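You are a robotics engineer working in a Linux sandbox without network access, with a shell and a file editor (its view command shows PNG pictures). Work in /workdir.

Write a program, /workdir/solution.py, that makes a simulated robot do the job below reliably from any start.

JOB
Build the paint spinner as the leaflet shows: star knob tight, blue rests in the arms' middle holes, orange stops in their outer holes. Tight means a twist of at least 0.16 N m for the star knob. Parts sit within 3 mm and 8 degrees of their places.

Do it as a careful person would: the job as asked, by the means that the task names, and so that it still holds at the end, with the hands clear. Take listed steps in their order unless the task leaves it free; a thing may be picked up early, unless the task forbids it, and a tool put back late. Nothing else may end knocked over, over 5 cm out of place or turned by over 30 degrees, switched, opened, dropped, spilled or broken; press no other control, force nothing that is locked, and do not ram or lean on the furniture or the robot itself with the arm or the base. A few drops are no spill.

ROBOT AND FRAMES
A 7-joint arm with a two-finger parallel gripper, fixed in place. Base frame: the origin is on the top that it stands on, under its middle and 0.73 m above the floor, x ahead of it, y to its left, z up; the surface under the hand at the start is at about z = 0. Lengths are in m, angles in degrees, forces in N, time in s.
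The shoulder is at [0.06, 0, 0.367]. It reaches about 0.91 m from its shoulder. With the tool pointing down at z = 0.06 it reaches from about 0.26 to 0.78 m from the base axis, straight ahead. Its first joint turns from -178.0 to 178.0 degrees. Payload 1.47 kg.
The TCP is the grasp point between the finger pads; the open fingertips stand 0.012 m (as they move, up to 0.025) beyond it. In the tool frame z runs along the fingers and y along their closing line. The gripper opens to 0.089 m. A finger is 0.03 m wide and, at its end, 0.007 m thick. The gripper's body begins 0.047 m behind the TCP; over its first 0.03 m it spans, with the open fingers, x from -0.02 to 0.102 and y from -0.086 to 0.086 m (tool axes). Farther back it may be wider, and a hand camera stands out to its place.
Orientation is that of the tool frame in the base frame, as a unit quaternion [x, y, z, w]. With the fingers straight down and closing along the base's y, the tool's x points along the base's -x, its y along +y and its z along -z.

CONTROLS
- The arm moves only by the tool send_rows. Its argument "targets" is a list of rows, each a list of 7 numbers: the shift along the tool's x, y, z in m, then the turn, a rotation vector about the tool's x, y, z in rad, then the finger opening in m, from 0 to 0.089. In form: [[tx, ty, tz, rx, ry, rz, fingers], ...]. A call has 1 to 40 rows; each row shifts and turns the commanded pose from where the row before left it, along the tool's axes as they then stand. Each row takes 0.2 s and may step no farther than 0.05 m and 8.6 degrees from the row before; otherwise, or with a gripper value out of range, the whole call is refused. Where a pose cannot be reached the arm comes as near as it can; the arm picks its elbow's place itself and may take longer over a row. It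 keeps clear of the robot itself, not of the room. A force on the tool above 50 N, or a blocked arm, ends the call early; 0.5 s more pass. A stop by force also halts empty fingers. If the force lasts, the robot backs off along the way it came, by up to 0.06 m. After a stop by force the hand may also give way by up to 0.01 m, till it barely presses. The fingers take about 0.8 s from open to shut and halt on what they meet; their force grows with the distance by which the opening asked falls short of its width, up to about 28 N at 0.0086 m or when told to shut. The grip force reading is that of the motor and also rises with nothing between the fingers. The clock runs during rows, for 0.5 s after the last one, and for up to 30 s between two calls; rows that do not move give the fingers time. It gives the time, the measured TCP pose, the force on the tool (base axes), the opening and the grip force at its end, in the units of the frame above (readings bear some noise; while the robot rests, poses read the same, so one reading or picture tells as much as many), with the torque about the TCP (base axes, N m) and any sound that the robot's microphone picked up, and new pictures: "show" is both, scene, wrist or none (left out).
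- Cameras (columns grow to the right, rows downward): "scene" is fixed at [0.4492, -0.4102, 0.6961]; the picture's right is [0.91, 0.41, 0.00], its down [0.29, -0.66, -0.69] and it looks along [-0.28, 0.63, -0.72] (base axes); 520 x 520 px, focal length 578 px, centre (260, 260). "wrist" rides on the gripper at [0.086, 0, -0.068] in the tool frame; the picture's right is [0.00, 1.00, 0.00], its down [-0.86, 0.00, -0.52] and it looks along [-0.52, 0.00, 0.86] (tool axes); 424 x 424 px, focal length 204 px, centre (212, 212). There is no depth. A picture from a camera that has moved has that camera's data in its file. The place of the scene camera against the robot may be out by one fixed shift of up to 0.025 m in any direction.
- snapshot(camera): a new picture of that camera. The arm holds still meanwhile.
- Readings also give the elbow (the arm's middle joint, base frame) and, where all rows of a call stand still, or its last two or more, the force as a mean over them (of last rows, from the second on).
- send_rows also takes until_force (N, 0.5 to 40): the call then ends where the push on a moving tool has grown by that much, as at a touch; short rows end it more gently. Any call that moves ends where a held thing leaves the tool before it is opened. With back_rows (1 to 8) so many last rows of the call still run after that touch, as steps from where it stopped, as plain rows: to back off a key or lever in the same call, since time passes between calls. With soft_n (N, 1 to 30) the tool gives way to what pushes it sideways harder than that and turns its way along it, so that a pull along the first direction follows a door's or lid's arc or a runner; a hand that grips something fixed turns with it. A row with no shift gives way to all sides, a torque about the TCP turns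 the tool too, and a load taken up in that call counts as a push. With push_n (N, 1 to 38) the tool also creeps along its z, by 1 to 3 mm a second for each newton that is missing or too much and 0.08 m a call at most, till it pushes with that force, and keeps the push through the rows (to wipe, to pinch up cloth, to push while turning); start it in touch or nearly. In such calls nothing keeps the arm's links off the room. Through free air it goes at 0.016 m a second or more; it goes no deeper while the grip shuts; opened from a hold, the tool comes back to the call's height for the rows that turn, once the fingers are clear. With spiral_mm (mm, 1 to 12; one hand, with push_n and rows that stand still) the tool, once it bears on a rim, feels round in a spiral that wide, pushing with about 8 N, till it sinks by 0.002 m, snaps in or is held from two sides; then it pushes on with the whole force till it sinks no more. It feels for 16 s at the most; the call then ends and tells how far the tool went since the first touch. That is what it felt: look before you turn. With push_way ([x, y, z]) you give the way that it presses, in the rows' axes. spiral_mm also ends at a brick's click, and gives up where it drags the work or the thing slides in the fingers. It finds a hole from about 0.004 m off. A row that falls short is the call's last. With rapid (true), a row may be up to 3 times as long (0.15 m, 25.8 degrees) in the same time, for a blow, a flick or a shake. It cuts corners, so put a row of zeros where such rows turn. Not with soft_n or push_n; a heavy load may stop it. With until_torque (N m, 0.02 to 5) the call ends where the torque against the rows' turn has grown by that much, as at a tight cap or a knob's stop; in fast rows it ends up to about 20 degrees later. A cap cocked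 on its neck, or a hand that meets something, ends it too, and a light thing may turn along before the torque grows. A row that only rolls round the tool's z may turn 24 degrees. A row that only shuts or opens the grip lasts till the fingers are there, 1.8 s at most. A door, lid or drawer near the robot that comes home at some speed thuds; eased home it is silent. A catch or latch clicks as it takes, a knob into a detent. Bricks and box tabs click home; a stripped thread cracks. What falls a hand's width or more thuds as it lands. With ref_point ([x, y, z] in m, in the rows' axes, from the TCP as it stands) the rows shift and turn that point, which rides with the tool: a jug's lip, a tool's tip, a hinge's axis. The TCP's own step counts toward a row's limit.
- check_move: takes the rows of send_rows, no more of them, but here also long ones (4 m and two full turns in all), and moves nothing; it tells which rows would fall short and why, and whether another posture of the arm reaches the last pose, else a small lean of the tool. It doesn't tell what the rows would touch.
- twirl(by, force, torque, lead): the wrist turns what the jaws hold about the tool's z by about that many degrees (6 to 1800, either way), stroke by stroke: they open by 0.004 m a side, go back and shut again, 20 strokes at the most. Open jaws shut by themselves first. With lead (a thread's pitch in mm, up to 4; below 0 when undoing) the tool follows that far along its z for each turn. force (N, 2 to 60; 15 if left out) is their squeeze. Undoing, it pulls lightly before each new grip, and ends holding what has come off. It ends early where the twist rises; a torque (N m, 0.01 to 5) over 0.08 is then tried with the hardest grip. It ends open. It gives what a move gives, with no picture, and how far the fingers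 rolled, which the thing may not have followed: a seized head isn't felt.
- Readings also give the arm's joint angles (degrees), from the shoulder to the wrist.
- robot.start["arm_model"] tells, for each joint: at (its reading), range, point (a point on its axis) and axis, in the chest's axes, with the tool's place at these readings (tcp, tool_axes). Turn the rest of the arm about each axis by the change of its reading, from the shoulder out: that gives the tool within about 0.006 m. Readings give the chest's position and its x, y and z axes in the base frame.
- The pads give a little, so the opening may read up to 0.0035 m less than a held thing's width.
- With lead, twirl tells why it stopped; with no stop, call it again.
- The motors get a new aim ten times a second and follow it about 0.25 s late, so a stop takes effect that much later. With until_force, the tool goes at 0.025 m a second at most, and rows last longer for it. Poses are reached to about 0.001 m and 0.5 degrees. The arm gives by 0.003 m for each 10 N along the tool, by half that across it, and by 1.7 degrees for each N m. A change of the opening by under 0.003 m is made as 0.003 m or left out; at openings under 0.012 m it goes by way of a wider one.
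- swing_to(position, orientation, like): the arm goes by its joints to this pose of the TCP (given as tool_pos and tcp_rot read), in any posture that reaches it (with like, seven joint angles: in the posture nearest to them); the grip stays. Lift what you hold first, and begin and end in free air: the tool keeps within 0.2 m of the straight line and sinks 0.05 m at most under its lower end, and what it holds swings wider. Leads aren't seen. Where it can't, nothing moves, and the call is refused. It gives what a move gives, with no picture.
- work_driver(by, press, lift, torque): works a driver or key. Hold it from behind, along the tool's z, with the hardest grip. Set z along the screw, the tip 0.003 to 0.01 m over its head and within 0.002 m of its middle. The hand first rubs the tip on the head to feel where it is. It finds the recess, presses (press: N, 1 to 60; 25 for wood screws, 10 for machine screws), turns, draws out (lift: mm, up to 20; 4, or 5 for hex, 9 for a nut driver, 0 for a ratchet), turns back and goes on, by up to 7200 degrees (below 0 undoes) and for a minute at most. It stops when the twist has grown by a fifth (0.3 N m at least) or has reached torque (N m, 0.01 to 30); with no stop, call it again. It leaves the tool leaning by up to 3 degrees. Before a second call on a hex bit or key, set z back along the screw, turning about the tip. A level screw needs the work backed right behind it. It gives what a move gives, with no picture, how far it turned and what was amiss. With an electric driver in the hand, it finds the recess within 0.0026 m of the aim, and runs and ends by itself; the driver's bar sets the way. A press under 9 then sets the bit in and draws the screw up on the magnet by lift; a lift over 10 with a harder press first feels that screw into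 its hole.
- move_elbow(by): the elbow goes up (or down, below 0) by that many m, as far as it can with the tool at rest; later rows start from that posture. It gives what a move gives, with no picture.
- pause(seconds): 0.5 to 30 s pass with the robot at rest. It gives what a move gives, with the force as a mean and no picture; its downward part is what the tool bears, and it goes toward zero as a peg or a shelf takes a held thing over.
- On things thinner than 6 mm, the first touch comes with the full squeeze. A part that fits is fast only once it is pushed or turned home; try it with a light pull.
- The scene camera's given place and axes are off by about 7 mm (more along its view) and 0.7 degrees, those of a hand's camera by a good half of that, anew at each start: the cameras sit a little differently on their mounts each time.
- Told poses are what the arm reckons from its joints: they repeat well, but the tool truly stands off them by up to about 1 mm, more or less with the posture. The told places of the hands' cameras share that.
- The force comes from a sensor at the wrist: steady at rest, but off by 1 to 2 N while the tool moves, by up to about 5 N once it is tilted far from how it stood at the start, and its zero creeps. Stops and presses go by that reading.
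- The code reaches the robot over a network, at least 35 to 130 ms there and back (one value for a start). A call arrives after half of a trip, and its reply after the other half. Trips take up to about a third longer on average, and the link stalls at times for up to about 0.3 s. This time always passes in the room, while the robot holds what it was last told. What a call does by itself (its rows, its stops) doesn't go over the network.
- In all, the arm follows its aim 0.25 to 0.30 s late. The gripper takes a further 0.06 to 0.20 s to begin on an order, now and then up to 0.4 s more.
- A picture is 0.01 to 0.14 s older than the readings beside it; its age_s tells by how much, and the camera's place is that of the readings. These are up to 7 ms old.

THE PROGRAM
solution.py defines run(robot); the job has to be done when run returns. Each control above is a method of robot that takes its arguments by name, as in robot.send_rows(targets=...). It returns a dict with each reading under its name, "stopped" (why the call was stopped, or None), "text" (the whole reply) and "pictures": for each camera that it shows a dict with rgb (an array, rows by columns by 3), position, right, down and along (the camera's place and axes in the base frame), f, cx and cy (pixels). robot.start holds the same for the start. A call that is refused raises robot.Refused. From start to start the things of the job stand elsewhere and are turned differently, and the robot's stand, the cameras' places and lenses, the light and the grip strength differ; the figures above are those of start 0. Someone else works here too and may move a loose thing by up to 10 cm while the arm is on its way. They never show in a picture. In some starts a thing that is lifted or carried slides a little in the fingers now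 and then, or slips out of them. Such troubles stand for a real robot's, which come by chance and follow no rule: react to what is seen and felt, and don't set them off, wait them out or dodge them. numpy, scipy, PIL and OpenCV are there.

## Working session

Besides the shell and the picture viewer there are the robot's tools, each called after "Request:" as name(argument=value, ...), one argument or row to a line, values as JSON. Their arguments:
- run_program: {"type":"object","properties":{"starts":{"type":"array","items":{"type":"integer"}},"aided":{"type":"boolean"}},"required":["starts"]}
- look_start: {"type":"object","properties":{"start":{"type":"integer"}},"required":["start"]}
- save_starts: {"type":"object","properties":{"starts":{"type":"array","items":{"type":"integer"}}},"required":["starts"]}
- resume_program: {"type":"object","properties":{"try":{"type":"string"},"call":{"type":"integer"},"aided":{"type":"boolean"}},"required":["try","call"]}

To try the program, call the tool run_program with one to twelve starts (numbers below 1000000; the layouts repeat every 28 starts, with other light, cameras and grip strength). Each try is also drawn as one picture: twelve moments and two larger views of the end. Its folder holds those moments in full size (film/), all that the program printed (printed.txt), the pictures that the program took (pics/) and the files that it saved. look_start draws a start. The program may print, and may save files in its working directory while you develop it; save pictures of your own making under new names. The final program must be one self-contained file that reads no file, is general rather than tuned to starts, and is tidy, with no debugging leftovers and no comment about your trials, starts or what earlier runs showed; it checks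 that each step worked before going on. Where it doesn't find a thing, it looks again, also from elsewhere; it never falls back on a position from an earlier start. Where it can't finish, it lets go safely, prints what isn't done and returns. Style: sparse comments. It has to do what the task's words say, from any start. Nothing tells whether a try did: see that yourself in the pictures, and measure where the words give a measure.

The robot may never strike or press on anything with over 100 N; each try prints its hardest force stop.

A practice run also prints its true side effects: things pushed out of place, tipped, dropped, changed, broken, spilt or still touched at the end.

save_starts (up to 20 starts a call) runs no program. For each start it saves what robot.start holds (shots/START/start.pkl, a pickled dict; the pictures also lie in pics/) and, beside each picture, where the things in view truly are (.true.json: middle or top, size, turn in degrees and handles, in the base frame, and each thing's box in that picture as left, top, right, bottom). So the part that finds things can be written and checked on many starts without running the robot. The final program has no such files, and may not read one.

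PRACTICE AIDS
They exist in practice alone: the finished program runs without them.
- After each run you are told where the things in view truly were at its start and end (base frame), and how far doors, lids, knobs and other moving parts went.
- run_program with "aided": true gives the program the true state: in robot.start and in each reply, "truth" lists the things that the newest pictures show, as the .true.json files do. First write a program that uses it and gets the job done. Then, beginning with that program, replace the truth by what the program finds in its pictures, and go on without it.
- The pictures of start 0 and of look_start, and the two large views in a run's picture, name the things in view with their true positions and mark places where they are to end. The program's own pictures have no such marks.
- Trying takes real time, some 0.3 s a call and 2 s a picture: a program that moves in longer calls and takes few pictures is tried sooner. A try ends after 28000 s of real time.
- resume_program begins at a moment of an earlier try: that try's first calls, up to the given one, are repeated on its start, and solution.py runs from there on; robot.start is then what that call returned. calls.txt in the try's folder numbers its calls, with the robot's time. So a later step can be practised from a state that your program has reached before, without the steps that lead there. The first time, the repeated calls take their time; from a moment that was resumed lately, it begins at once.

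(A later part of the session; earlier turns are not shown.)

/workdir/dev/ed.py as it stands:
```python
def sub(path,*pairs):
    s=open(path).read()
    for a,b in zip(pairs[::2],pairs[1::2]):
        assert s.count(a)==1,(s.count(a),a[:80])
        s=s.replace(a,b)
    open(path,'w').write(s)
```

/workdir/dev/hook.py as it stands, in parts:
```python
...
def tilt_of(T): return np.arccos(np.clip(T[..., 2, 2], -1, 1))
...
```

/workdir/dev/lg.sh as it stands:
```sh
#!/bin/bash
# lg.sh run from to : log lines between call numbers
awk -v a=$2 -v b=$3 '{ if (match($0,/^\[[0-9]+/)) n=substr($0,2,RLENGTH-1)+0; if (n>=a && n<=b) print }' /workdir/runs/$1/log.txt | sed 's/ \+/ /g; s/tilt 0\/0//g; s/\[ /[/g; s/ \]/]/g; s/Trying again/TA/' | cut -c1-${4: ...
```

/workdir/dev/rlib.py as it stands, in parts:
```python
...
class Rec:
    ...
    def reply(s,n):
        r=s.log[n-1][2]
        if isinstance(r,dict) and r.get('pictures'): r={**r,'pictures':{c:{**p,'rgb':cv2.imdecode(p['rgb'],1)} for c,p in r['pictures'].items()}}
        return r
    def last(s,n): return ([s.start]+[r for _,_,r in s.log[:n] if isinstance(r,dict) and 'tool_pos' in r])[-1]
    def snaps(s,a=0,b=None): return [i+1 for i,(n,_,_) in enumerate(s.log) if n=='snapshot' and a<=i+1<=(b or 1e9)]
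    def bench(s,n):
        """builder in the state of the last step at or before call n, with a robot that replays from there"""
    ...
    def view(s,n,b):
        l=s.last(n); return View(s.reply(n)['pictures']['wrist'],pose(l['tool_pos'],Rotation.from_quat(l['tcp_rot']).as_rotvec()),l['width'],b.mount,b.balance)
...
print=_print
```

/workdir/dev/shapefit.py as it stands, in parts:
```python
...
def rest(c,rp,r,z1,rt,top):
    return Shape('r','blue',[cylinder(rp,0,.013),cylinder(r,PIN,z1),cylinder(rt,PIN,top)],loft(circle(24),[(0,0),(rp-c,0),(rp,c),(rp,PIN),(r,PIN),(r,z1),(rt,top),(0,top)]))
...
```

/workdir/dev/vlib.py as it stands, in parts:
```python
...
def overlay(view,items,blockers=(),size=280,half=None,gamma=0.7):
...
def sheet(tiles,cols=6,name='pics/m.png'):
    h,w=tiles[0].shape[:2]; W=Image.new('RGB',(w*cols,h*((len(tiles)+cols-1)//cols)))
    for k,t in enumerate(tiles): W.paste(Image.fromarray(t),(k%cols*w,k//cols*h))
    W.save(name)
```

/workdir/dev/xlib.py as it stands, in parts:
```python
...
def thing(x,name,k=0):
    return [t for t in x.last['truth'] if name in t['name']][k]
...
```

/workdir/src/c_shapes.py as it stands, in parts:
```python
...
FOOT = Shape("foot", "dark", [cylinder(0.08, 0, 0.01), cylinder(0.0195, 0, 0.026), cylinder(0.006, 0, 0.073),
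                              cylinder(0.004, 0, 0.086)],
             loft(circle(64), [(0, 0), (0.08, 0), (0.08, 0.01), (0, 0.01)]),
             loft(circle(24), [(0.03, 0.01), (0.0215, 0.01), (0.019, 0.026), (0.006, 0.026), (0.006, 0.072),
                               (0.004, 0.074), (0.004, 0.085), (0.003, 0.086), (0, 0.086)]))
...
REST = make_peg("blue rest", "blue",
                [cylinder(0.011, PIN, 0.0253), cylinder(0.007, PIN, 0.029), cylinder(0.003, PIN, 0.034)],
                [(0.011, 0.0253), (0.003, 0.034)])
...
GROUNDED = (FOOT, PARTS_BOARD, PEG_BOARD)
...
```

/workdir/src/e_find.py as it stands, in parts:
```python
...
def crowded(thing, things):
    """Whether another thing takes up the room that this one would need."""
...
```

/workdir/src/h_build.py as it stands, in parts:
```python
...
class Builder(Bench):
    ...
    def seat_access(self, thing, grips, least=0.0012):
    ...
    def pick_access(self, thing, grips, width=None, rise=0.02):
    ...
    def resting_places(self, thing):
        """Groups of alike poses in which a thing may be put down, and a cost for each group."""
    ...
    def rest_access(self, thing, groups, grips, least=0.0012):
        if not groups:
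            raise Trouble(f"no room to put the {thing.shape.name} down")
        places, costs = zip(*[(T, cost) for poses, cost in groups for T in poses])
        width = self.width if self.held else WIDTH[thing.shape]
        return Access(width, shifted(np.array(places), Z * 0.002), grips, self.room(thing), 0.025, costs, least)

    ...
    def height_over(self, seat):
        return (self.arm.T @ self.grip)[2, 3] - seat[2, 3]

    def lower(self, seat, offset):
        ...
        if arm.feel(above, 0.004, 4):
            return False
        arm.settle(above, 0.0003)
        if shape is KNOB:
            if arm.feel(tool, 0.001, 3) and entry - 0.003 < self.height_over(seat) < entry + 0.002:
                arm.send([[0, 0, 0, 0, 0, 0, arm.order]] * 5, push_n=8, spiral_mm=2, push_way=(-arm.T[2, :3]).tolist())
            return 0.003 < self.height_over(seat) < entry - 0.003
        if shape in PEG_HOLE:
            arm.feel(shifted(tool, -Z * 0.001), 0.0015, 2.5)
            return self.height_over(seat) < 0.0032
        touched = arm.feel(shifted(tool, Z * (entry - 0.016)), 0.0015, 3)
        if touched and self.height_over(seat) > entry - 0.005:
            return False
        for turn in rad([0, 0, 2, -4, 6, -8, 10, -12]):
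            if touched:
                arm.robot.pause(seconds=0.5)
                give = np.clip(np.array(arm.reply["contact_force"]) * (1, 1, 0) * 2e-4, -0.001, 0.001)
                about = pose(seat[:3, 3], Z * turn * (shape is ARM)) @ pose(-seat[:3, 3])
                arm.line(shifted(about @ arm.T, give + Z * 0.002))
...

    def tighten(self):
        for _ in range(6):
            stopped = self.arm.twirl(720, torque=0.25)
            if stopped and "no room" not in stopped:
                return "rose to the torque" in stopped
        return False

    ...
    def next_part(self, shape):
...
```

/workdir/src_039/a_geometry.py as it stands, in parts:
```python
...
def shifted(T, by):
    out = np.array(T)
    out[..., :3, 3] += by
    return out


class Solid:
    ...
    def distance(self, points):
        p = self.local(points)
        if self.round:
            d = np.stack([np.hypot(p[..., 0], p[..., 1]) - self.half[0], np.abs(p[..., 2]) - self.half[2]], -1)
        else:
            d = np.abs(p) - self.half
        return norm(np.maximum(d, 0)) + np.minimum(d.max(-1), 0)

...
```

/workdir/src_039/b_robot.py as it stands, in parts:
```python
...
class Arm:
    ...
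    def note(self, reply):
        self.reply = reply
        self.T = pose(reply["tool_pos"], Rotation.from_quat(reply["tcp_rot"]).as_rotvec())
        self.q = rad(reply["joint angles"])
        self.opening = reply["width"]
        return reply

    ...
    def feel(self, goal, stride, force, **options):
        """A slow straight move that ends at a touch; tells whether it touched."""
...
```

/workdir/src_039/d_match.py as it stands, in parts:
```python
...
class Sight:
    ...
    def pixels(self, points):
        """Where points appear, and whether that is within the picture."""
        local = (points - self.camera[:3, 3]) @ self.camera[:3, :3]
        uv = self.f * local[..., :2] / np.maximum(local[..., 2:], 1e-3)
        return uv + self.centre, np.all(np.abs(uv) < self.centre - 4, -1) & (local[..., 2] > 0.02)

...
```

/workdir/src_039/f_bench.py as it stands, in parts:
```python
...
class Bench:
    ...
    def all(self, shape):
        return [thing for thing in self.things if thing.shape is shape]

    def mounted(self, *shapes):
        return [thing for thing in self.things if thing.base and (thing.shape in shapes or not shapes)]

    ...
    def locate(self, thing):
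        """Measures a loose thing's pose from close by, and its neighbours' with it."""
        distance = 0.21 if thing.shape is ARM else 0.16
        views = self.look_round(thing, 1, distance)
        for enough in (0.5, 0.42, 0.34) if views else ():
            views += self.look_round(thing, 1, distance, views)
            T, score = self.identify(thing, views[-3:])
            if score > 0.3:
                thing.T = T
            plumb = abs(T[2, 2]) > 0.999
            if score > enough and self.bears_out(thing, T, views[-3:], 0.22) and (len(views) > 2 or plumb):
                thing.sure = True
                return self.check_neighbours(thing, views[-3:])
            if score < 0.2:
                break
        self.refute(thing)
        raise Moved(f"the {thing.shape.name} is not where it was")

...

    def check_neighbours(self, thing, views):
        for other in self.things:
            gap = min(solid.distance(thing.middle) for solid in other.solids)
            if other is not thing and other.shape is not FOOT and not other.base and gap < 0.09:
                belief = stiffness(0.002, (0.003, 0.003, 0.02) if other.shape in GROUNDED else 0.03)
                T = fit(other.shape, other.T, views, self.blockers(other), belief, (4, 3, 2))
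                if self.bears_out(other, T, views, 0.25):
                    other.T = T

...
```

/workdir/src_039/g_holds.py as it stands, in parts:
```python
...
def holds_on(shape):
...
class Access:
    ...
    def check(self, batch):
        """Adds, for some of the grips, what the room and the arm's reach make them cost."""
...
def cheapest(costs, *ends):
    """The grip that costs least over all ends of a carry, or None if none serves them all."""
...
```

```bash
cd /workdir && export OMP_NUM_THREADS=1 OPENBLAS_NUM_THREADS=1 && cat > dev/t65.py <<'E'
exec(open('dev/rlib.py').read())
tiles=[]
for name,a,z in (('041_start70',441,470),('041_start77',312,340),('041_start60',63,71)):
    R=Rec(name); b=R.bench(a); print(name)
    for n in range(a,z+1):
        nm,k,r=R.log[n-1]
        if nm=='send_rows': print(n,len(k['targets']),k.get('until_force'),np.array(r['tool_pos'])*1000,r['contact_force'],r['ft_torque'],(r['stopped'] or '')[:18])
        if nm=='snapshot' and len(tiles)<6 and (n<a+15):
            tiles.append(np.uint8(np.clip(R.view(n,b).fine,0,255)))
sheet(tiles,3)
E
python3 dev/t65.py | sed 's/ \+/ /g' | cut -c1-150; dev/lg.sh 041_start70 441 470 150 | grep spinner;  dev/lg.sh 041_start77 312 340 150 | grep spinner
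```

```text
041_start70
442 5 4 [188.9 256.3 119.6] [-0.9, 1.5, 0.6] [-0.21, -0.12, -0.02] 
443 1 None [188.2 256.7 119.7] [-1.0, 1.6, 0.2] [-0.24, -0.13, -0.01] 
444 1 None [188.1 256.7 119.7] [-1.0, 1.7, 0.1] [-0.25, -0.13, -0.01] 
445 1 None [189. 256.3 120.6] [-1.1, 1.6, 0.1] [-0.24, -0.15, -0.01] 
446 1 None [188.2 256. 119.3] [-1.3, 1.5, 0.0] [-0.22, -0.17, -0.02] 
447 14 2.5 [188. 255.7 106.7] [-0.6, 1.2, -0.1] [-0.22, -0.18, -0.02] stopped in row 11:
448 4 None [187.3 255.8 138. ] [-1.2, 1.6, 0.3] [-0.23, -0.17, -0.02] 
449 2 None [189.2 256. 177.8] [-0.8, 1.2, 0.2] [-0.18, -0.12, -0.03] 
452 9 5 [189.4 256. 137.7] [-1.5, 1.3, 0.4] [-0.19, -0.22, -0.01] 
454 5 4 [187. 256.7 120. ] [-0.8, 1.5, 0.6] [-0.21, -0.11, -0.01] 
455 1 None [188.2 256.3 119.8] [-1.0, 1.2, 0.3] [-0.17, -0.14, -0.01] 
456 1 None [187.9 256.3 120.7] [-1.4, 1.5, 0.7] [-0.22, -0.19, 0.0] 
457 1 None [187.7 255.9 119.6] [-1.4, 1.8, 0.4] [-0.27, -0.2, -0.02] 
458 1 None [188.6 256.8 120.5] [-1.1, 1.5, 0.4] [-0.22, -0.15, -0.01] 
459 14 2.5 [188.1 256.9 106.6] [-0.5, 1.4, 0.2] [-0.25, -0.16, -0.01] stopped in row 11:
460 4 None [187.8 256.6 138.7] [-1.1, 1.7, 0.1] [-0.24, -0.15, -0.01] 
461 2 None [188.4 257.1 178.4] [-0.8, 1.6, 0.5] [-0.22, -0.11, -0.01] 
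464 8 5 [187.5 256. 138.2] [-1.3, 1.4, 0.3] [-0.21, -0.18, -0.02] 
466 5 4 [189.2 256.3 121. ] [-1.5, 1.5, 0.6] [-0.22, -0.22, -0.01] 
467 1 None [188.7 255.4 120. ] [-1.3, 1.4, 0.2] [-0.22, -0.19, -0.01] 
468 1 None [189. 255.8 120.3] [-1.3, 1.5, 0.2] [-0.22, -0.18, 0.0] 
469 14 2.5 [188.8 256.3 109.6] [-1.5, 1.5, 0.4] [-0.21, -0.21, -0.01] stopped in row 10:
470 4 None [189.3 255.8 138.4] [-1.3, 1.3, 0.1] [-0.18, -0.19, -0.01] 
041_start77
313 5 4 [174.9 253.7 120.2] [0.1, -0.2, 0.1] [0.01, -0.01, 0.02] 
314 1 None [175.2 254. 119. ] [0.1, -0.3, 0.1] [0.04, 0.0, 0.01] 
315 1 None [175.1 254. 119. ] [0.2, -0.3, 0.1] [0.03, 0.0, 0.01] 
316 1 None [175.1 253.6 120.1] [0.3, -0.1, -0.1] [0.0, 0.03, 0.01] 
317 1 None [175.2 254. 119.2] [0.3, -0.1, -0.2] [0.01, 0.03, 0.01] 
318 14 2.5 [175.5 253.2 109. ] [-0.5, -0.1, 0.5] [0.06, 0.01, 0.01] stopped in row 9: 
319 4 None [175.8 253.3 138.2] [0.3, -0.3, 0.0] [0.04, 0.03, 0.01] 
320 2 None [174.8 253.8 177.2] [0.7, -0.3, -0.3] [0.04, 0.07, 0.02] 
323 8 5 [175.1 253.7 138. ] [0.1, -0.3, -0.2] [0.05, -0.01, 0.02] 
325 5 4 [175.8 253.5 118.9] [0.2, -0.1, -0.4] [0.01, 0.02, 0.02] 
326 1 None [175.6 253.4 119.6] [0.2, -0.2, 0.0] [0.03, 0.01, 0.01] 
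327 14 2.5 [175.4 253.7 107.9] [0.0, 0.0, 0.0] [0.02, 0.04, 0.02] stopped in row 10:
328 4 None [175.7 253.9 137.6] [0.1, -0.2, -0.2] [0.02, -0.01, 0.01] 
329 2 None [175.5 253.7 178.1] [0.3, -0.2, 0.0] [0.03, 0.03, 0.01] 
332 9 5 [175.7 254. 137.1] [0.3, -0.1, 0.0] [0.01, 0.03, 0.01] 
334 5 4 [173.5 254. 119.2] [0.3, -0.3, -0.2] [0.04, 0.03, 0.01] 
335 1 None [174.8 254.3 120.2] [0.1, 0.0, 0.1] [0.0, 0.0, 0.01] 
336 1 None [173.6 254.4 120.2] [0.1, -0.3, 0.0] [0.03, -0.01, 0.01] 
337 1 None [173.6 254.6 119. ] [0.2, -0.4, 0.0] [0.04, 0.01, 0.01] 
338 1 None [174.6 254.1 119.8] [0.2, -0.3, 0.0] [0.05, 0.0, 0.01] 
339 14 2.5 [173.4 254.5 107.4] [0.3, -0.3, -0.3] [0.05, 0.0, 0.0] stopped in row 11:
340 4 None [173.5 254.3 137.2] [0.2, -0.3, -0.5] [0.04, 0.02, 0.01] 
041_start60
[441 848s] spinner 1 True err [0.7 -1.4 0.] |err [-0.2 -0.7 0.2] tilt 180/0 yaw 89.7|err [0.3 -0.9 -0.1]  yaw -0.5
[453 862s] spinner 1 True err [1. -1. -0.1] |err [0.1 -0.4 0.2] tilt 180/0 yaw -89.8|err [0.6 -0.6 -0.2]  yaw -0.2
[465 875s] spinner 1 True err [0.9 -1.3 -0.1] |err [-0.1 -0.8 0.] tilt 180/0 yaw -90.0|err [0.3 -0.9 -0.3] tilt 1/0 yaw -0.2
[312 635s] spinner 1 True err [0. -0.5 0.4] |err [-0.3 0.3 0.5] tilt 179/0 yaw 89.8|err [-0.4 0.6 0.4] tilt 2/0 yaw -0.1
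[324 648s] spinner 1 True err [0. -0.4 0.3] |err [0.1 0.4 0.4] tilt 179/0 yaw -90.0|err [-0.1 0.4 0.3] tilt 2/0 yaw -0.1
[333 660s] spinner 1 True err [-0.1 -0.6 0.4] |err [-0. 0.4 0.5] tilt 179/0 yaw -90.0|err [-0.1 0.4 0.4] tilt 2/0 yaw -0.2Traceback (most recent call last):
  File "/workdir/dev/t65.py", line 9, in <module>
    tiles.append(np.uint8(np.clip(R.view(n,b).fine,0,255)))
                                  ~~~~~~^^^^^
  File "<string>", line 28, in view
  File "src/d_match.py", line 73, in __init__
    rgb = np.float32(picture["rgb"] * balance)
                     ~~~~~~~~~~~~~~~^~~~~~~~~
TypeError: unsupported operand type(s) for *: 'int' and 'NoneType'
```

View /workdir/pics/m.png

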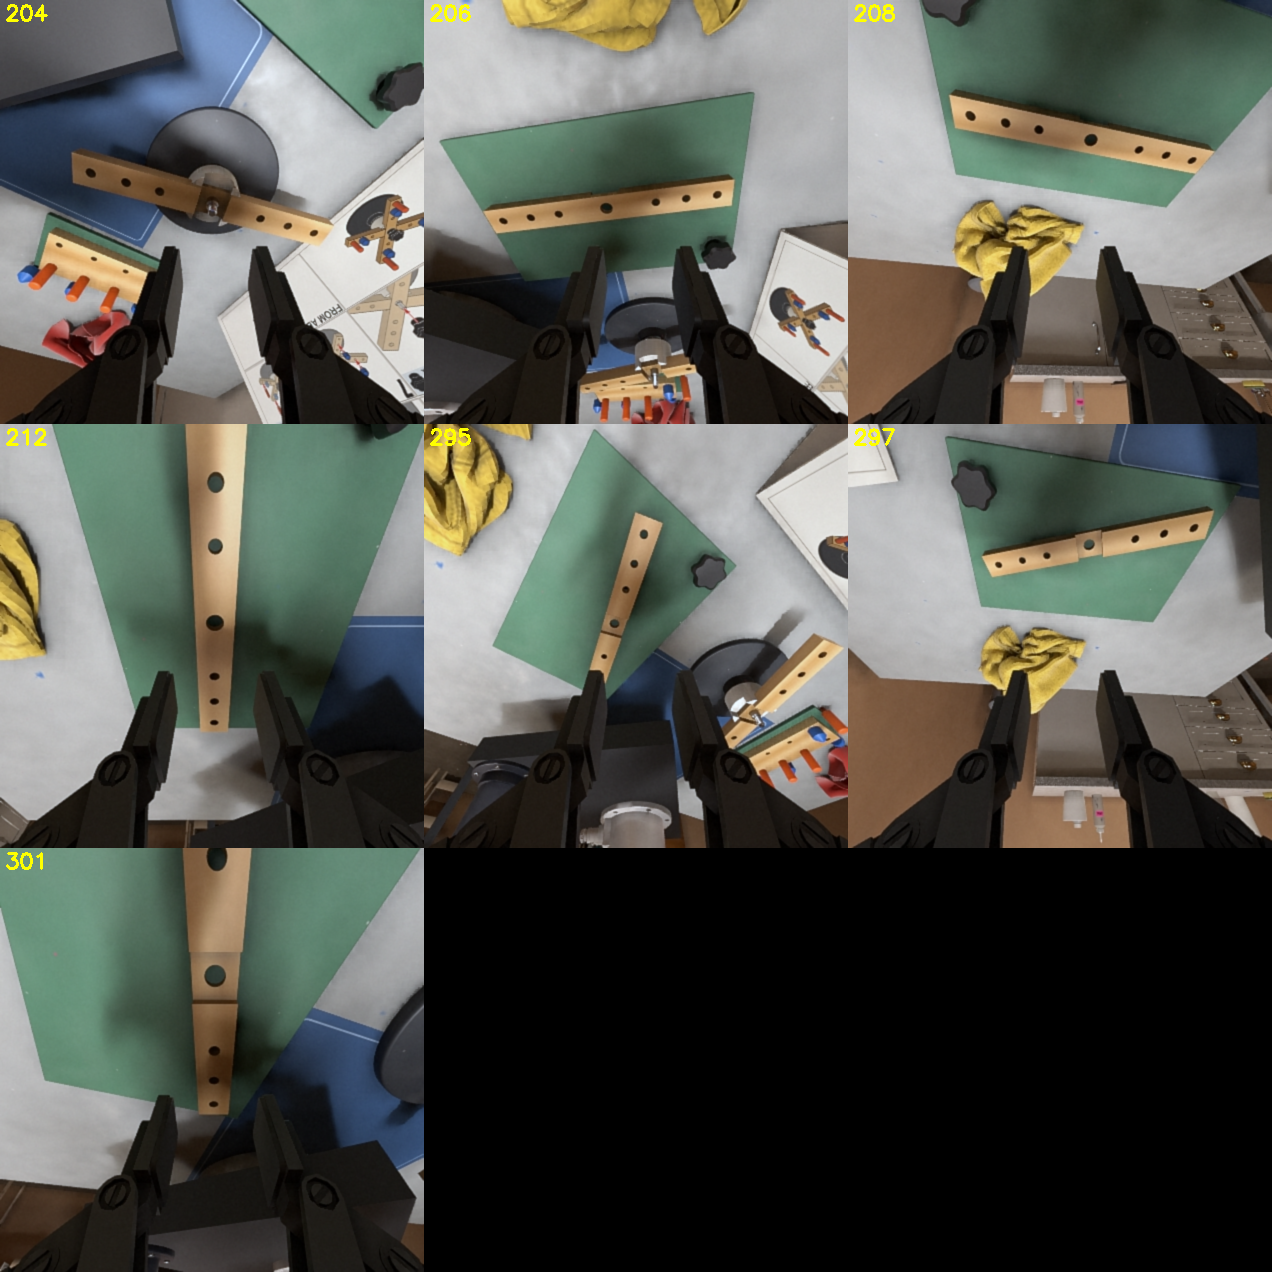

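```bash
cd /workdir && export OMP_NUM_THREADS=1 OPENBLAS_NUM_THREADS=1 && cat > dev/t66.py <<'E'
import pickle,glob,re,numpy as np,collections
exec(open('dev/rlib.py').read())
rows=[]; ok=collections.Counter()
for f in sorted(glob.glob('runs/0[34]*_start*/log.txt')):
    if '040_' in f: continue
    held=None; R=None
    for l in open(f):
        m=re.search(r'  grasp (.*?) tool',l)
        if m: held=m[1]
        m=re.match(r'\[(\d+) .*  lower (\w+) (\S+)',l)
        if m:
            ok[held,m[2]]+=1
            if m[2]=='False' and held in('blue rest','orange stop'):
                if R is None:
                    try: R=Rec(f.split('/')[1])
                    except Exception: break
                n=int(m[1]); r,p=R.log[n-1][2],R.last(n-1)
                if R.log[n-1][1].get('until_force')==2.5:
                    rows.append((f.split('/')[1][:3]+f.split('start')[1][:2],held[:4],float(m[3]),round(r['contact_force'][2]-p['contact_force'][2],1),round(np.hypot(*r['tool_pos'][:2]),2)))
print(sorted(ok.items()))
for k in sorted({r[0] for r in rows}): print(k,[r[1:] for r in rows if r[0]==k][:9])
E
python3 dev/t66.py | sed "s/np.float64//g; s/[(]\([0-9.]*\)[)]/\1/g; s/'//g; s/, / /g" | cut -c1-330
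python3 - <<'E'
import os; os.chdir('/workdir')
exec(open('dev/rlib.py').read())
R=Rec('041_start60')
for n in range(59,72):
    nm,k,r=R.log[n-1]
    print(n,nm,k.get('until_force'),r.get('tool_pos'),r.get('contact_force'),r.get('width'),(r['stopped'] or '')[:18],[t['centre'] for t in r.get('truth',[]) if 'bear' in t['name']])
E
dev/lg.sh 041_start76 0 999 130 | sed -n 76,122p | grep -v spinner
```

```text
[((arm False) 6) ((arm True) 42) ((bearing True) 20) ((blue rest False) 19) ((blue rest True) 57) ((hub False) 1) ((hub True) 21) ((orange stop False) 7) ((orange stop True) 56) ((star knob True) 17)]
03244 [(oran 6.7 1.1 0.34)]
03251 [(blue 8.2 -0.2 0.26) (blue 7.9 0.7 0.31) (oran 6.4 0.9 0.41)]
03359 [(oran 6.5 1.0 0.47) (oran 5.9 0.7 0.47)]
04170 [(blue 8.7 0.2 0.26) (blue 5.9 -0.1 0.32) (blue 5.5 -0.2 0.32) (blue 8.2 0.2 0.32) (blue 8.3 0.8 0.32) (blue 7.8 0.9 0.32) (blue 9.7 1.6 0.32)]
04172 [(blue 7.7 0.3 0.39) (blue 7.1 1.3 0.39) (blue 8.3 0.8 0.39)]
04176 [(oran 6.9 -0.2 0.46)]
04177 [(blue 8.7 0.7 0.31) (blue 7.4 0.0 0.31) (blue 6.8 -0.3 0.31) (blue 9.3 0.5 0.31) (blue 8.3 1.3 0.31) (blue 7.1 0.0 0.31) (oran 6.8 0.0 0.39)]
04178 [(blue 8.1 0.7 0.31) (oran 5.1 -0.2 0.31)]
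59 snapshot None None None None  [[0.045, 0.26, 0.013]]
60 send_rows None [0.0442, 0.2747, 0.1387] [-0.4, 0.0, -0.1] 0.0476  [[0.045, 0.26, 0.013]]
61 swing_to None [0.0447, 0.2641, 0.0944] [-0.3, 0.4, 0.2] 0.0476  [[0.045, 0.26, 0.013]]
62 check_move None None None None  [[0.045, 0.26, 0.013]]
63 snapshot None None None None  [[0.045, 0.26, 0.013]]
64 send_rows 8 [0.0444, 0.2641, 0.054] [-0.4, -0.3, 0.0] 0.0476  [[0.087, 0.288, 0.013]]
65 send_rows 6 [0.0445, 0.2641, 0.041] [-0.5, 0.0, 0.7] 0.0476 stopped in row 4:  [[0.087, 0.288, 0.013]]
66 send_rows None [0.0447, 0.264, 0.0545] [0.1, -0.1, 0.4] 0.0476  [[0.087, 0.288, 0.013]]
67 send_rows None [0.0446, 0.264, 0.0941] [-0.2, 0.2, -0.3] 0.0476  [[0.087, 0.288, 0.013]]
68 pause None [0.0447, 0.2644, 0.094] [-0.3, -0.1, -0.2] 0.0476  [[0.087, 0.288, 0.013]]
69 swing_to None [0.0445, 0.2646, 0.2142] [-0.3, 0.2, -0.1] 0.0476  [[0.087, 0.288, 0.013]]
70 swing_to None [0.0628, 0.2728, 0.1277] [-0.4, -0.1, -0.1] 0.0476  [[0.087, 0.288, 0.013]]
71 snapshot None None None None  [[0.087, 0.288, 0.013]]
[312 623s] lower True -0.8 [0.6, -0.4, -0.2] [0. 0. -0.]
[316 627s] seat blue rest -0.0 0.61 err [0.1 -0.1 0.5]  true [294. -350. 77.]
[316 627s] MOUNTED blue rest
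[322 637s] identify blue rest 2 0.73 err [-0.2 -0.1 -0.1]  true [304. -713. 17.]
>>> TA: no way to take the blue rest
[328 654s] identify blue rest 2 0.76 err [-0.2 0. 0.5]  true [304. -713. 17.]
>>> TA: no way to take the blue rest
[333 668s] identify blue rest 2 0.64 err [0. 0. 0.4]  true [304. -713. 17.]
>>> TA: no way to take the blue rest
[339 687s] identify blue rest 2 0.67 err [-0.5 -0.3 0.5]  true [304. -713. 17.]
>>> TA: no way to take the blue rest
[345 705s] identify blue rest 2 0.67 err [-0.1 -0.2 0.5]  true [304. -713. 17.]
>>> TA: no way to take the blue rest
[351 723s] identify blue rest 2 0.68 err [-0.4 -0.2 0.6]  true [304. -713. 17.]
>>> TA: no way to take the blue rest
[357 742s] identify blue rest 2 0.66 err [-0.2 -0.3 0.6]  true [304. -713. 17.]
>>> TA: no way to take the blue rest
[363 759s] identify blue rest 2 0.69 err [-0.2 -0.3 0.6]  true [304. -713. 17.]
[368 772s] confirm err [0.4 -0.7 0.7]  true [304. -713. 17.]
[372 780s] grasp blue rest tool az -100 lean 15 side 0 grip [-9.5 0. 39.3] pitch 15.0 w 0.0221
[375 782s] in hand 0.31 err [0. -0.6 -0.3] tilt 1/0 tool az -100 lean 15 side 0 grip [-9.7 0.1 39.1] pitch 14.1 w 0.0221
[384 797s] put down tool az -31 lean 15 side -0 grip [-9.7 0.1 39.1] pitch 14.1 w 0.0307
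[388 801s] identify blue rest 2 0.68 err [0.6 -0.7 0.9]  true [362. -197. 25.]
[392 804s] confirm err [0.4 -0.7 1.]  true [362. -197. 25.]
[399 814s] grasp blue rest tool az -123 lean 0 side -0 grip [-0.3 0. 39.7] pitch 0.0 w 0.0221
[405 822s] in hand 0.59 err [-0.2 -0.9 0.2] tilt 1/1 tool az -2 lean -0 side -0 grip [-0. -0.2 40.1] pitch -0.0 w 0.0221
[411 831s] lower True -0.2 [0.2, -0.7, 0.7] [-0. 0. 0.]
[415 834s] seat blue rest 0.3 0.70 err [-0.4 -0.8 0.2]  true [370. -433. 77.]
[415 834s] MOUNTED blue rest
>>> TA: no loose blue rest is to be seen
[438 867s] seat blue rest 0.3 0.69 err [0. -0.8 0.6]  true [370. -433. 77.]
[438 867s] seat blue rest 0.2 0.68 err [0. -0.5 0.5]  true [294. -350. 77.]
[438 867s] seat blue rest 0.3 0.72 err [-0. -0.1 0.8]  true [287. -510. 77.]
[438 867s] inspected 3 0
[438 867s] stock {} leaflet 5 cloths 3
[442 874s] identify blue rest 2 0.03 err [-13.6 -17.4 -37.9]  true [370. -433. 77.]
>>> TA: the blue rest is not where it was
```

```bash
cd /workdir && export OMP_NUM_THREADS=1 OPENBLAS_NUM_THREADS=1 && python3 - <<'E' | cut -c1-420
exec(open('dev/rlib.py').read())
R=Rec('041_start76')
for n in list(range(322,335))+list(range(363,370)):
    nm,k,r=R.log[n-1]
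    if isinstance(r,str): print(n,nm,'REFUSED',r[:200]); continue
    print(n,nm,r.get('tool_pos'),r.get('joint angles') if nm=='swing_to' else '',r['text'][:330].replace('\n',' ') if nm=='check_move' else '')
E
sed -n 1,118p src/b_robot.py | grep -n -A42 "^def postures"; grep -n -A10 "^def strain" src/b_robot.py; dev/lg.sh 041_start76 442 490 130 | grep -v "spinner\|seat"
```

```text
322 snapshot None  
323 swing_to [0.3378, -0.6144, 0.1221] [-63.2, 43.8, -2.5, 96.5, -1.8, 20.0, 8.1] 
324 swing_to [0.3384, -0.6139, 0.0722] [-63.0, 50.2, -2.7, 94.7, -1.4, 15.4, 8.2] 
325 snapshot None  
326 swing_to [0.338, -0.6146, 0.1923] [-62.6, 36.0, -3.2, 96.6, -0.9, 27.6, 7.2] 
327 swing_to [0.2427, -0.748, 0.0703] [-81.9, 79.2, 5.7, 37.4, 12.7, 51.0, -57.1] 
328 snapshot None  
329 swing_to [0.2428, -0.7481, 0.0706] [-81.9, 79.1, 5.7, 37.4, 12.7, 51.0, -57.1] 
330 snapshot None  
331 swing_to [0.2429, -0.7487, 0.1901] [-82.2, 66.2, 5.1, 41.7, 12.3, 59.4, -54.5] 
332 swing_to [0.2613, -0.6547, 0.1098] [-64.7, 63.6, -6.2, 55.5, -12.2, 65.5, -71.0] 
333 snapshot None  
334 swing_to [0.2422, -0.7488, 0.1905] [-82.0, 67.1, 4.6, 39.9, 12.5, 60.7, -54.8] 
363 snapshot None  
364 send_rows [0.2613, -0.6547, 0.1096]  
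365 swing_to [0.3057, -0.7074, 0.1508] [-66.0, 60.4, -5.4, 58.0, -4.3, 48.8, 34.2] 
366 swing_to [0.3046, -0.7086, 0.1031] [-66.1, 65.5, -5.7, 56.8, -4.0, 44.8, 34.5] 
367 check_move None  every row is in reach
368 snapshot None  
369 send_rows [0.3052, -0.7115, 0.0588]  
81:def postures(goals, seed=None):
82-    """Elbow-up postures for tool poses (n, 4, 4), and whether each is reached."""
83-    if seed is None:
84-        swing = bearing_of(goals[:, :3, 3] - 0.25 * goals[:, :3, 2] - SHOULDER)
85-        q = np.tile([0, 0.2, 0, 2.3, 0, 0.7, 0], (len(goals), 1))
86-        q[:, 0] = swing
87-        q[:, 6] = wrap(swing - bearing_of(goals[:, :3, 1]) - np.pi / 2)
88-    else:
89-        q = np.array(np.broadcast_to(seed, (len(goals), 7)))
90-    rounds = 30 if seed is None else 12
91-    for k in range(rounds):
92-        frames = link_frames(q)
93-        T = frames[-1] @ FLANGE_TO_TCP
94-        miss = np.c_[goals[:, :3, 3] - T[:, :3, 3], 0.3 * turn_of(goals @ np.swapaxes(T, 1, 2))]
95-        axes = np.stack([f[:, :3, a] for f, a in zip(frames, JOINT_AXES)], 1)
96-        levers = T[:, None, :3, 3] - np.stack([f[:, :3, 3] for f in frames], 1)
97-        Jt = np.concatenate([np.cross(axes, levers), 0.3 * axes], 2)
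98-        J = np.swapaxes(Jt, 1, 2)
99-        pull = -q * (0, 0, 0.5, 0, 0.15, 0, 0) * (seed is None and k < rounds - 5)
100-        rest = miss[..., None] - J @ pull[..., None]
101-        step = pull + (Jt @ np.linalg.solve(J @ Jt + 1e-4 * np.eye(6), rest))[..., 0]
102-        q += step * np.minimum(1, 0.4 / (np.abs(step).max(1, keepdims=True) + 1e-9))
103-        if seed is None:
104-            q[:, 6] = wrap(q[:, 6])
105-        q[:, :6] = np.clip(q[:, :6], JOINT_LOW[:6], JOINT_HIGH[:6])
106-    return q, (norm(miss) < 5e-4) & (np.abs(q[:, 6]) < JOINT_HIGH[6])
107-
108-
109-def strain(q):
110-    """A cost that grows toward the joints' ends and with a twisted elbow or wrist."""
111-    near = np.maximum(0, 1 - np.minimum(q - JOINT_LOW, JOINT_HIGH - q) / rad([20, 20, 20, 6, 20, 20, 45]))
112-    return (near ** 2).sum(-1) + q ** 2 @ (0, 0, 0.4, 0, 0.15, 0, 0.03)
113-
114-
115-def pointing_down(at, azimuth, lean=0.0):
116-    """Tool poses with the camera toward the azimuth; a positive lean lifts the camera's side."""
117-    return pose(at, np.asarray(azimuth, float)[..., None] * Z) @ spin(X, np.pi) @ spin(Y, lean)
118-
109:def strain(q):
110-    """A cost that grows toward the joints' ends and with a twisted elbow or wrist."""
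111-    near = np.maximum(0, 1 - np.minimum(q - JOINT_LOW, JOINT_HIGH - q) / rad([20, 20, 20, 6, 20, 20, 45]))
112-    return (near ** 2).sum(-1) + q ** 2 @ (0, 0, 0.4, 0, 0.15, 0, 0.03)
113-
114-
115-def pointing_down(at, azimuth, lean=0.0):
116-    """Tool poses with the camera toward the azimuth; a positive lean lifts the camera's side."""
117-    return pose(at, np.asarray(azimuth, float)[..., None] * Z) @ spin(X, np.pi) @ spin(Y, lean)
118-
119-
[442 874s] identify blue rest 2 0.03 err [-13.6 -17.4 -37.9]  true [370. -433. 77.]
>>> TA: the blue rest is not where it was
[467 912s] inspected 3 0
[467 912s] stock {} leaflet 5 cloths 6
[473 920s] identify blue rest 2 0.73 err [-0.3 -0.2 0.7]  true [378. -702. 17.]
[478 925s] confirm err [0.3 -0.5 0.8]  true [378. -702. 17.]
[484 934s] grasp blue rest tool az -76 lean 15 side -0 grip [-10.4 0. 39.6] pitch 15.0 w 0.0216
[490 942s] in hand 0.66 err [-0.5 0.2 0.5] tilt 1/1 tool az -3 lean 15 side 0 grip [-10.9 -0.4 39.6] pitch 14.7 w 0.0216
```

```bash
cd /workdir && export OMP_NUM_THREADS=1 OPENBLAS_NUM_THREADS=1 && cat > dev/t67.py <<'E'
exec(open('dev/rlib.py').read())
QUIET=True
R=Rec('041_start76'); print(sorted(k for k in R.states if 300<k<380))
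b=R.bench(322); th=b.next_part(REST); print(th.middle,th.T[2,2],th.tries,[ (t.middle,t.sure) for t in b.all(REST) if not t.base])
grips,costs=holds_on(REST)
pick,seat=b.pick_access(th,grips),b.seat_access(th,grips)
print('pick',cheapest(costs,pick),'both',cheapest(costs,pick,seat))
groups=b.resting_places(th); rest=b.rest_access(th,groups,grips)
for e in (pick,seat,rest): e.check(np.flatnonzero(~e.checked))
print(len(groups),[np.round(g[0][0][:3,3],2).tolist() for g in groups[::10]])
for g in np.flatnonzero(np.isfinite(pick.cost.min(0))):
    print(g,grips[g][:3,3]*1000,'pitch',np.degrees(np.arctan2(grips[g][0,2],-grips[g][2,2])).round(),'pick',pick.cost[:,g].min().round(1),'seat',seat.cost[:,g].min().round(1),'rest',rest.cost[:,g].min().round(1),costs[g])
E
python3 dev/t67.py; sed -n 1,98p src/g_holds.py
```

```text
[316, 322, 328, 333, 339, 345, 351, 357]
[ 0.3 -0.7  0. ] 0.9999671526497811 0 [(array([ 0.3, -0.7,  0. ]), True), (array([ 0.3, -0.7,  0. ]), np.False_)]
pick None both None
27 [[0.36, -0.2, 0.01], [0.38, -0.33, 0.01], [0.14, -0.53, 0.01]]
# ---------------------------------------------------------------- choosing how to hold a thing

WIDTH = {BEARING: 0.034, HUB: 0.055, ARM: 0.028, KNOB: 0.035, REST: 0.022, STOP: 0.016}
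BANDS = {BEARING: (0, 0.01), HUB: (0, 0.022), KNOB: (0.013, 0.022), REST: (PIN, 0.0253), STOP: (PIN, 0.047)}
BITES = {BEARING: (0.005,), HUB: (0.011,), KNOB: (0.0175,), REST: (0.018, 0.022), STOP: (0.027, 0.038)}
ARM_REACH, END_GRIP, LOW_RISE = 0.125, 0.1, 0.006
SPINS = spin(Z, rad(np.arange(0, 360, 15)))


def grips_on(width, point, x, depth, azimuth, lean):
    """Poses in the tool frame that put a point of the thing between the pads, that deep behind their tips."""
    return pose(np.c_[x, 0 * x, fingertip(width) - depth]) @ inverse(pointing_down(point, azimuth, lean))


def round_holds(width, band, heights, azimuths=(0,)):
    """Grips, and their costs, on a round body that the pads can touch within a band along its axis."""
    height, x, depth, azimuth, lean = grid(heights, (0, -0.005, 0.005, -0.01, 0.01), (0.0005, 0.003, 0.007),
                                           azimuths, rad(np.arange(-180, 180, 15)))
    grips = grips_on(width, np.outer(height, Z), x, depth, azimuth, lean)
    axis = carry(grips, np.outer(np.linspace(*band, 40), Z))
    behind = fingertip(width) - axis[..., 2]
    inset = np.minimum(0.0155 - np.abs(axis[..., 0]), behind) * (behind < 0.022)
    length, inset = (inset > 0.0005).mean(1) * np.ptp(band), inset.max(1)
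    firm = (length > 0.004) & (inset > 0.0035)
    return grips[firm], 0.01 / length[firm] + 0.008 / inset[firm] + 40 * np.abs(x[firm])


def holds_on(shape):
    if shape is ARM:
        along, depth, azimuth, side, lean = grid((0.045, 0.06, 0.08, 0.105), (0.0045, 0.002, -0.0005),
                                                 (0, np.pi), (0, np.pi), rad([0, -8, 8, -16, 16]))
        grips = grips_on(WIDTH[ARM], np.outer(along, X) + shape.middle, 0 * along, depth, azimuth, side + lean)
        return grips, 60 * (along - 0.045) + 200 * (0.0045 - depth) + 3 * np.abs(lean) + 1.5 * (grips[:, 0, 3] < 0)
    return round_holds(WIDTH[shape], BANDS[shape], BITES[shape], rad(np.arange(0, 90, 15)) if shape is HUB else (0,))


def end_holds():
    """Grips on an arm's end with the fingers leaning toward its middle."""
    x, depth, azimuth, side, lean = grid((0, 0.005, 0.01), (0.003, 0.006), (0, np.pi), (0, np.pi),
                                         rad([0, 15, 30, 45, 60]))
    way = np.cos(azimuth) * np.cos(side)
    point = np.outer(np.cos(side), Z * 0.002) + X * END_GRIP + ARM.middle
    grips = grips_on(WIDTH[ARM], point, x * way, depth, azimuth, side - lean * way)
    return grips, 60 * x + 100 * (0.006 - depth) + 3 * np.cos(lean)


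def edge_holds():
    """Grips across the thickness of an arm that stands on its side."""
    along, depth, azimuth, side, lean = grid((0.035, 0.06, 0.09), [-0.003], (0, np.pi), (0, np.pi), rad([0, -12, 12]))
    grips = grips_on(ARM.height, np.outer(along, X), 0 * along, depth, azimuth, side + lean)
    return grips @ spin(X, np.pi / 2) @ pose(-ARM.middle), 60 * along + 3 * np.abs(lean)


def pinches(shape, T, azimuth):
    """Grips on a thing just as it lies, closing across the azimuth, with their costs and width."""
    points = carry(T, shape.points)
    across = points @ heading(azimuth + np.pi / 2)
    touches = np.array([points[np.abs(across - end) < 0.0005].mean(0) for end in (across.min(), across.max())])
    x, depth, turn, lean = grid((0, -0.005, 0.005, -0.01, 0.01), (0.002, 0.006, 0.012), (0, np.pi),
                                rad(np.arange(-75, 76, 15)))
    width = np.ptp(across)
    grips = grips_on(width, touches.mean(0), x, depth, azimuth + turn, lean)
    on_pads = carry(grips, touches)
    firm = np.all((np.abs(on_pads[..., 0]) < 0.014) & (on_pads[..., 2] < fingertip(width) - 0.0015), 1)
    return grips[firm] @ T, (40 * np.abs(x) + 100 * (0.012 - depth))[firm], width


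def spare_holds(shape, T):
    """Sets of grips, with their costs and width, that serve to get a thing out of a corner."""
    if shape is ARM:
        return [(*holds_on(ARM), WIDTH[ARM]), (*end_holds(), WIDTH[ARM]), (*edge_holds(), ARM.height)]
    turns = rad([0, 90, 15, -15, 75, -75, 30, -30, 60, -60, 45, -45])
    return [(*holds_on(shape), WIDTH[shape])] + [pinches(shape, T, bearing_of(T[:3, 2]) + turn) for turn in turns]


def held_end(T):
    return carry(T, ARM.middle + [X * END_GRIP])[0]


def laying_down(tool, grip, spot):
    """Tool poses that swing a standing arm down about its lower end, along the spot's x."""
    pivot = held_end(tool @ grip)
    height = pivot[2] - spot[2, 3]
    radius = max(height, END_GRIP + ARM_REACH - 0.003)
    angles = np.linspace(np.arccos(height / radius), np.arccos(0.012 / radius), 15)
    arc = radius * (np.outer(np.sin(angles), spot[:3, 0]) + np.outer(np.cos(angles), Z))
    upright = unit(np.cross(tool[:3, 2], -Z)) * np.arccos(-tool[2, 2])
    return (pose(pivot + arc - arc[0], np.outer(np.linspace(0, 1, len(arc)), upright)) @ shifted(tool, -pivot))[1:]


def alike(shape, T):
    """The poses in which a thing looks the same to the fingers."""
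    if shape in (ARM, HUB):
        return T @ SPINS[::len(SPINS) // shape.turns]
    across = carry(inverse(T), np.array([Z, 0 * Z]))
    poses = T @ spin(Z, bearing_of(across[0] - across[1]) * (abs(T[2, 2]) < 0.99)) @ SPINS
    return np.r_[poses, poses @ pose(2 * shape.middle, X * np.pi)] if shape is BEARING else poses
```

```bash
cd /workdir && export OMP_NUM_THREADS=1 OPENBLAS_NUM_THREADS=1 && python3 - <<'E'
exec(open('dev/rlib.py').read())
R=Rec('041_start76')
for k in (316,322,328,333,357):
    b=R.bench(k); print(k,[((t.middle*1000).round().tolist(),round(np.degrees(tilt_of(t.T))),bool(t.sure),t.tries) for t in b.all(REST) if not t.base])
b=R.bench(316); snaps=R.snaps(0,19); tiles=[]
for n in snaps:
    v=R.view(n,b)
    if v.pixels(np.array([[0.34,-0.71,0.02]]))[1][0]:
        tiles.append(overlay(v,[(t.shape,t.T) for t in b.all(REST) if not t.base],half=60,size=300))
sheet(tiles,len(tiles))
E
```

```text
316 [([302.0, -725.0, 8.0], 82, False, 0), ([304.0, -711.0, 21.0], 0, False, 0)]
322 [([304.0, -713.0, 17.0], 0, True, 1), ([304.0, -713.0, 18.0], 0, False, 0)]
328 [([304.0, -713.0, 17.0], 0, True, 1), ([304.0, -713.0, 17.0], 0, True, 1)]
333 [([304.0, -713.0, 17.0], 0, True, 2), ([304.0, -713.0, 17.0], 1, True, 1)]
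357 [([304.0, -713.0, 18.0], 1, True, 3)]
```

View /workdir/pics/m.png

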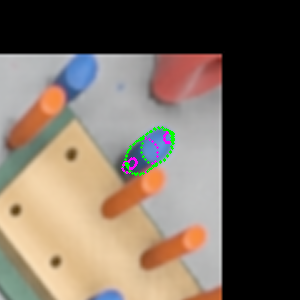

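```bash
cd /workdir && python3 - <<'E'
exec(open('dev/ed.py').read())
sub('src/f_bench.py','''            plumb = abs(T[2, 2]) > 0.999
''','''            if crowded(thing, self.mounted(thing.shape)):
                break
            plumb = abs(T[2, 2]) > 0.999
''','''    def check_neighbours(self, thing, views):
        for other in self.things:
''','''    def check_neighbours(self, thing, views):
        """Fits the loose things round a thing anew; those that prove to be that very thing are struck off."""
        twins = [other for other in self.things if other.shape is thing.shape or not other.sure]
        twins = [other for other in twins if other is not thing and other.shape not in GROUNDED and not other.base]
        self.things = [other for other in self.things if not (other in twins and crowded(other, [thing]))]
        for other in self.things:
''')
sub('src/h_build.py','''            arm.feel(shifted(tool, -Z * 0.001), 0.0015, 2.5)
            return self.height_over(seat) < 0.0032
''','''            return self.sink_peg(seat, tool)
''','''    def tighten(self):
''','''    def sink_peg(self, seat, tool):
        """A pin that only brushes its hole's wall goes on; one that stands on the rim gets no deeper, or presses."""
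        free = self.arm.reply["contact_force"][2]
        for _ in range(4):
            before = self.height_over(seat)
            self.arm.feel(shifted(tool, -Z * 0.001), 0.0015, 2.5)
            if not 0.0032 < self.height_over(seat) < before - 0.0008 or self.arm.reply["contact_force"][2] > free + 2:
                break
        return self.height_over(seat) <= 0.0032

    def tighten(self):
''')
E
sed -n '/def locate/,/def confirm/p' src/f_bench.py; awk 'length>120' src/*.py | wc -l; dev/mk.sh "STOP_AT=1500"
```

```text
    def locate(self, thing):
        """Measures a loose thing's pose from close by, and its neighbours' with it."""
        distance = 0.21 if thing.shape is ARM else 0.16
        views = self.look_round(thing, 1, distance)
        for enough in (0.5, 0.42, 0.34) if views else ():
            views += self.look_round(thing, 1, distance, views)
            T, score = self.identify(thing, views[-3:])
            if score > 0.3:
                thing.T = T
            if crowded(thing, self.mounted(thing.shape)):
                break
            plumb = abs(T[2, 2]) > 0.999
            if score > enough and self.bears_out(thing, T, views[-3:], 0.22) and (len(views) > 2 or plumb):
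                thing.sure = True
                return self.check_neighbours(thing, views[-3:])
            if score < 0.2:
                break
        self.refute(thing)
        raise Moved(f"the {thing.shape.name} is not where it was")

    def refute(self, thing):
        self.things.remove(thing)
        self.refuted.append(thing)

    def check_neighbours(self, thing, views):
        """Fits the loose things round a thing anew; those that prove to be that very thing are struck off."""
        twins = [other for other in self.things if other.shape is thing.shape or not other.sure]
        twins = [other for other in twins if other is not thing and other.shape not in GROUNDED and not other.base]
        self.things = [other for other in self.things if not (other in twins and crowded(other, [thing]))]
        for other in self.things:
            gap = min(solid.distance(thing.middle) for solid in other.solids)
            if other is not thing and other.shape is not FOOT and not other.base and gap < 0.09:
                belief = stiffness(0.002, (0.003, 0.003, 0.02) if other.shape in GROUNDED else 0.03)
                T = fit(other.shape, other.T, views, self.blockers(other), belief, (4, 3, 2))
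                if self.bears_out(other, T, views, 0.25):
                    other.T = T

    def confirm(self, thing):
0
```

```bash
cd /workdir && python3 - <<'E'
exec(open('dev/ed.py').read())
sub('src/f_bench.py','''        """Fits the loose things round a thing anew; those that prove to be that very thing are struck off."""
        twins = [other for other in self.things if other.shape is thing.shape or not other.sure]
        twins = [other for other in twins if other is not thing and other.shape not in GROUNDED and not other.base]
        self.things = [other for other in self.things if not (other in twins and crowded(other, [thing]))]
        for other in self.things:
            gap = min(solid.distance(thing.middle) for solid in other.solids)
            if other is not thing and other.shape is not FOOT and not other.base and gap < 0.09:
''','''        """Fits the loose things round a thing anew; one that proves to be that very thing is struck off."""
        for other in [other for other in self.things if other not in (thing, self.foot) and not other.base]:
            if (other.shape is thing.shape or not other.sure) and crowded(other, [thing]):
                self.things.remove(other)
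            elif min(solid.distance(thing.middle) for solid in other.solids) < 0.09:
''')
E
dev/mk.sh "STOP_AT=1500"
```

```text
(no output)
```

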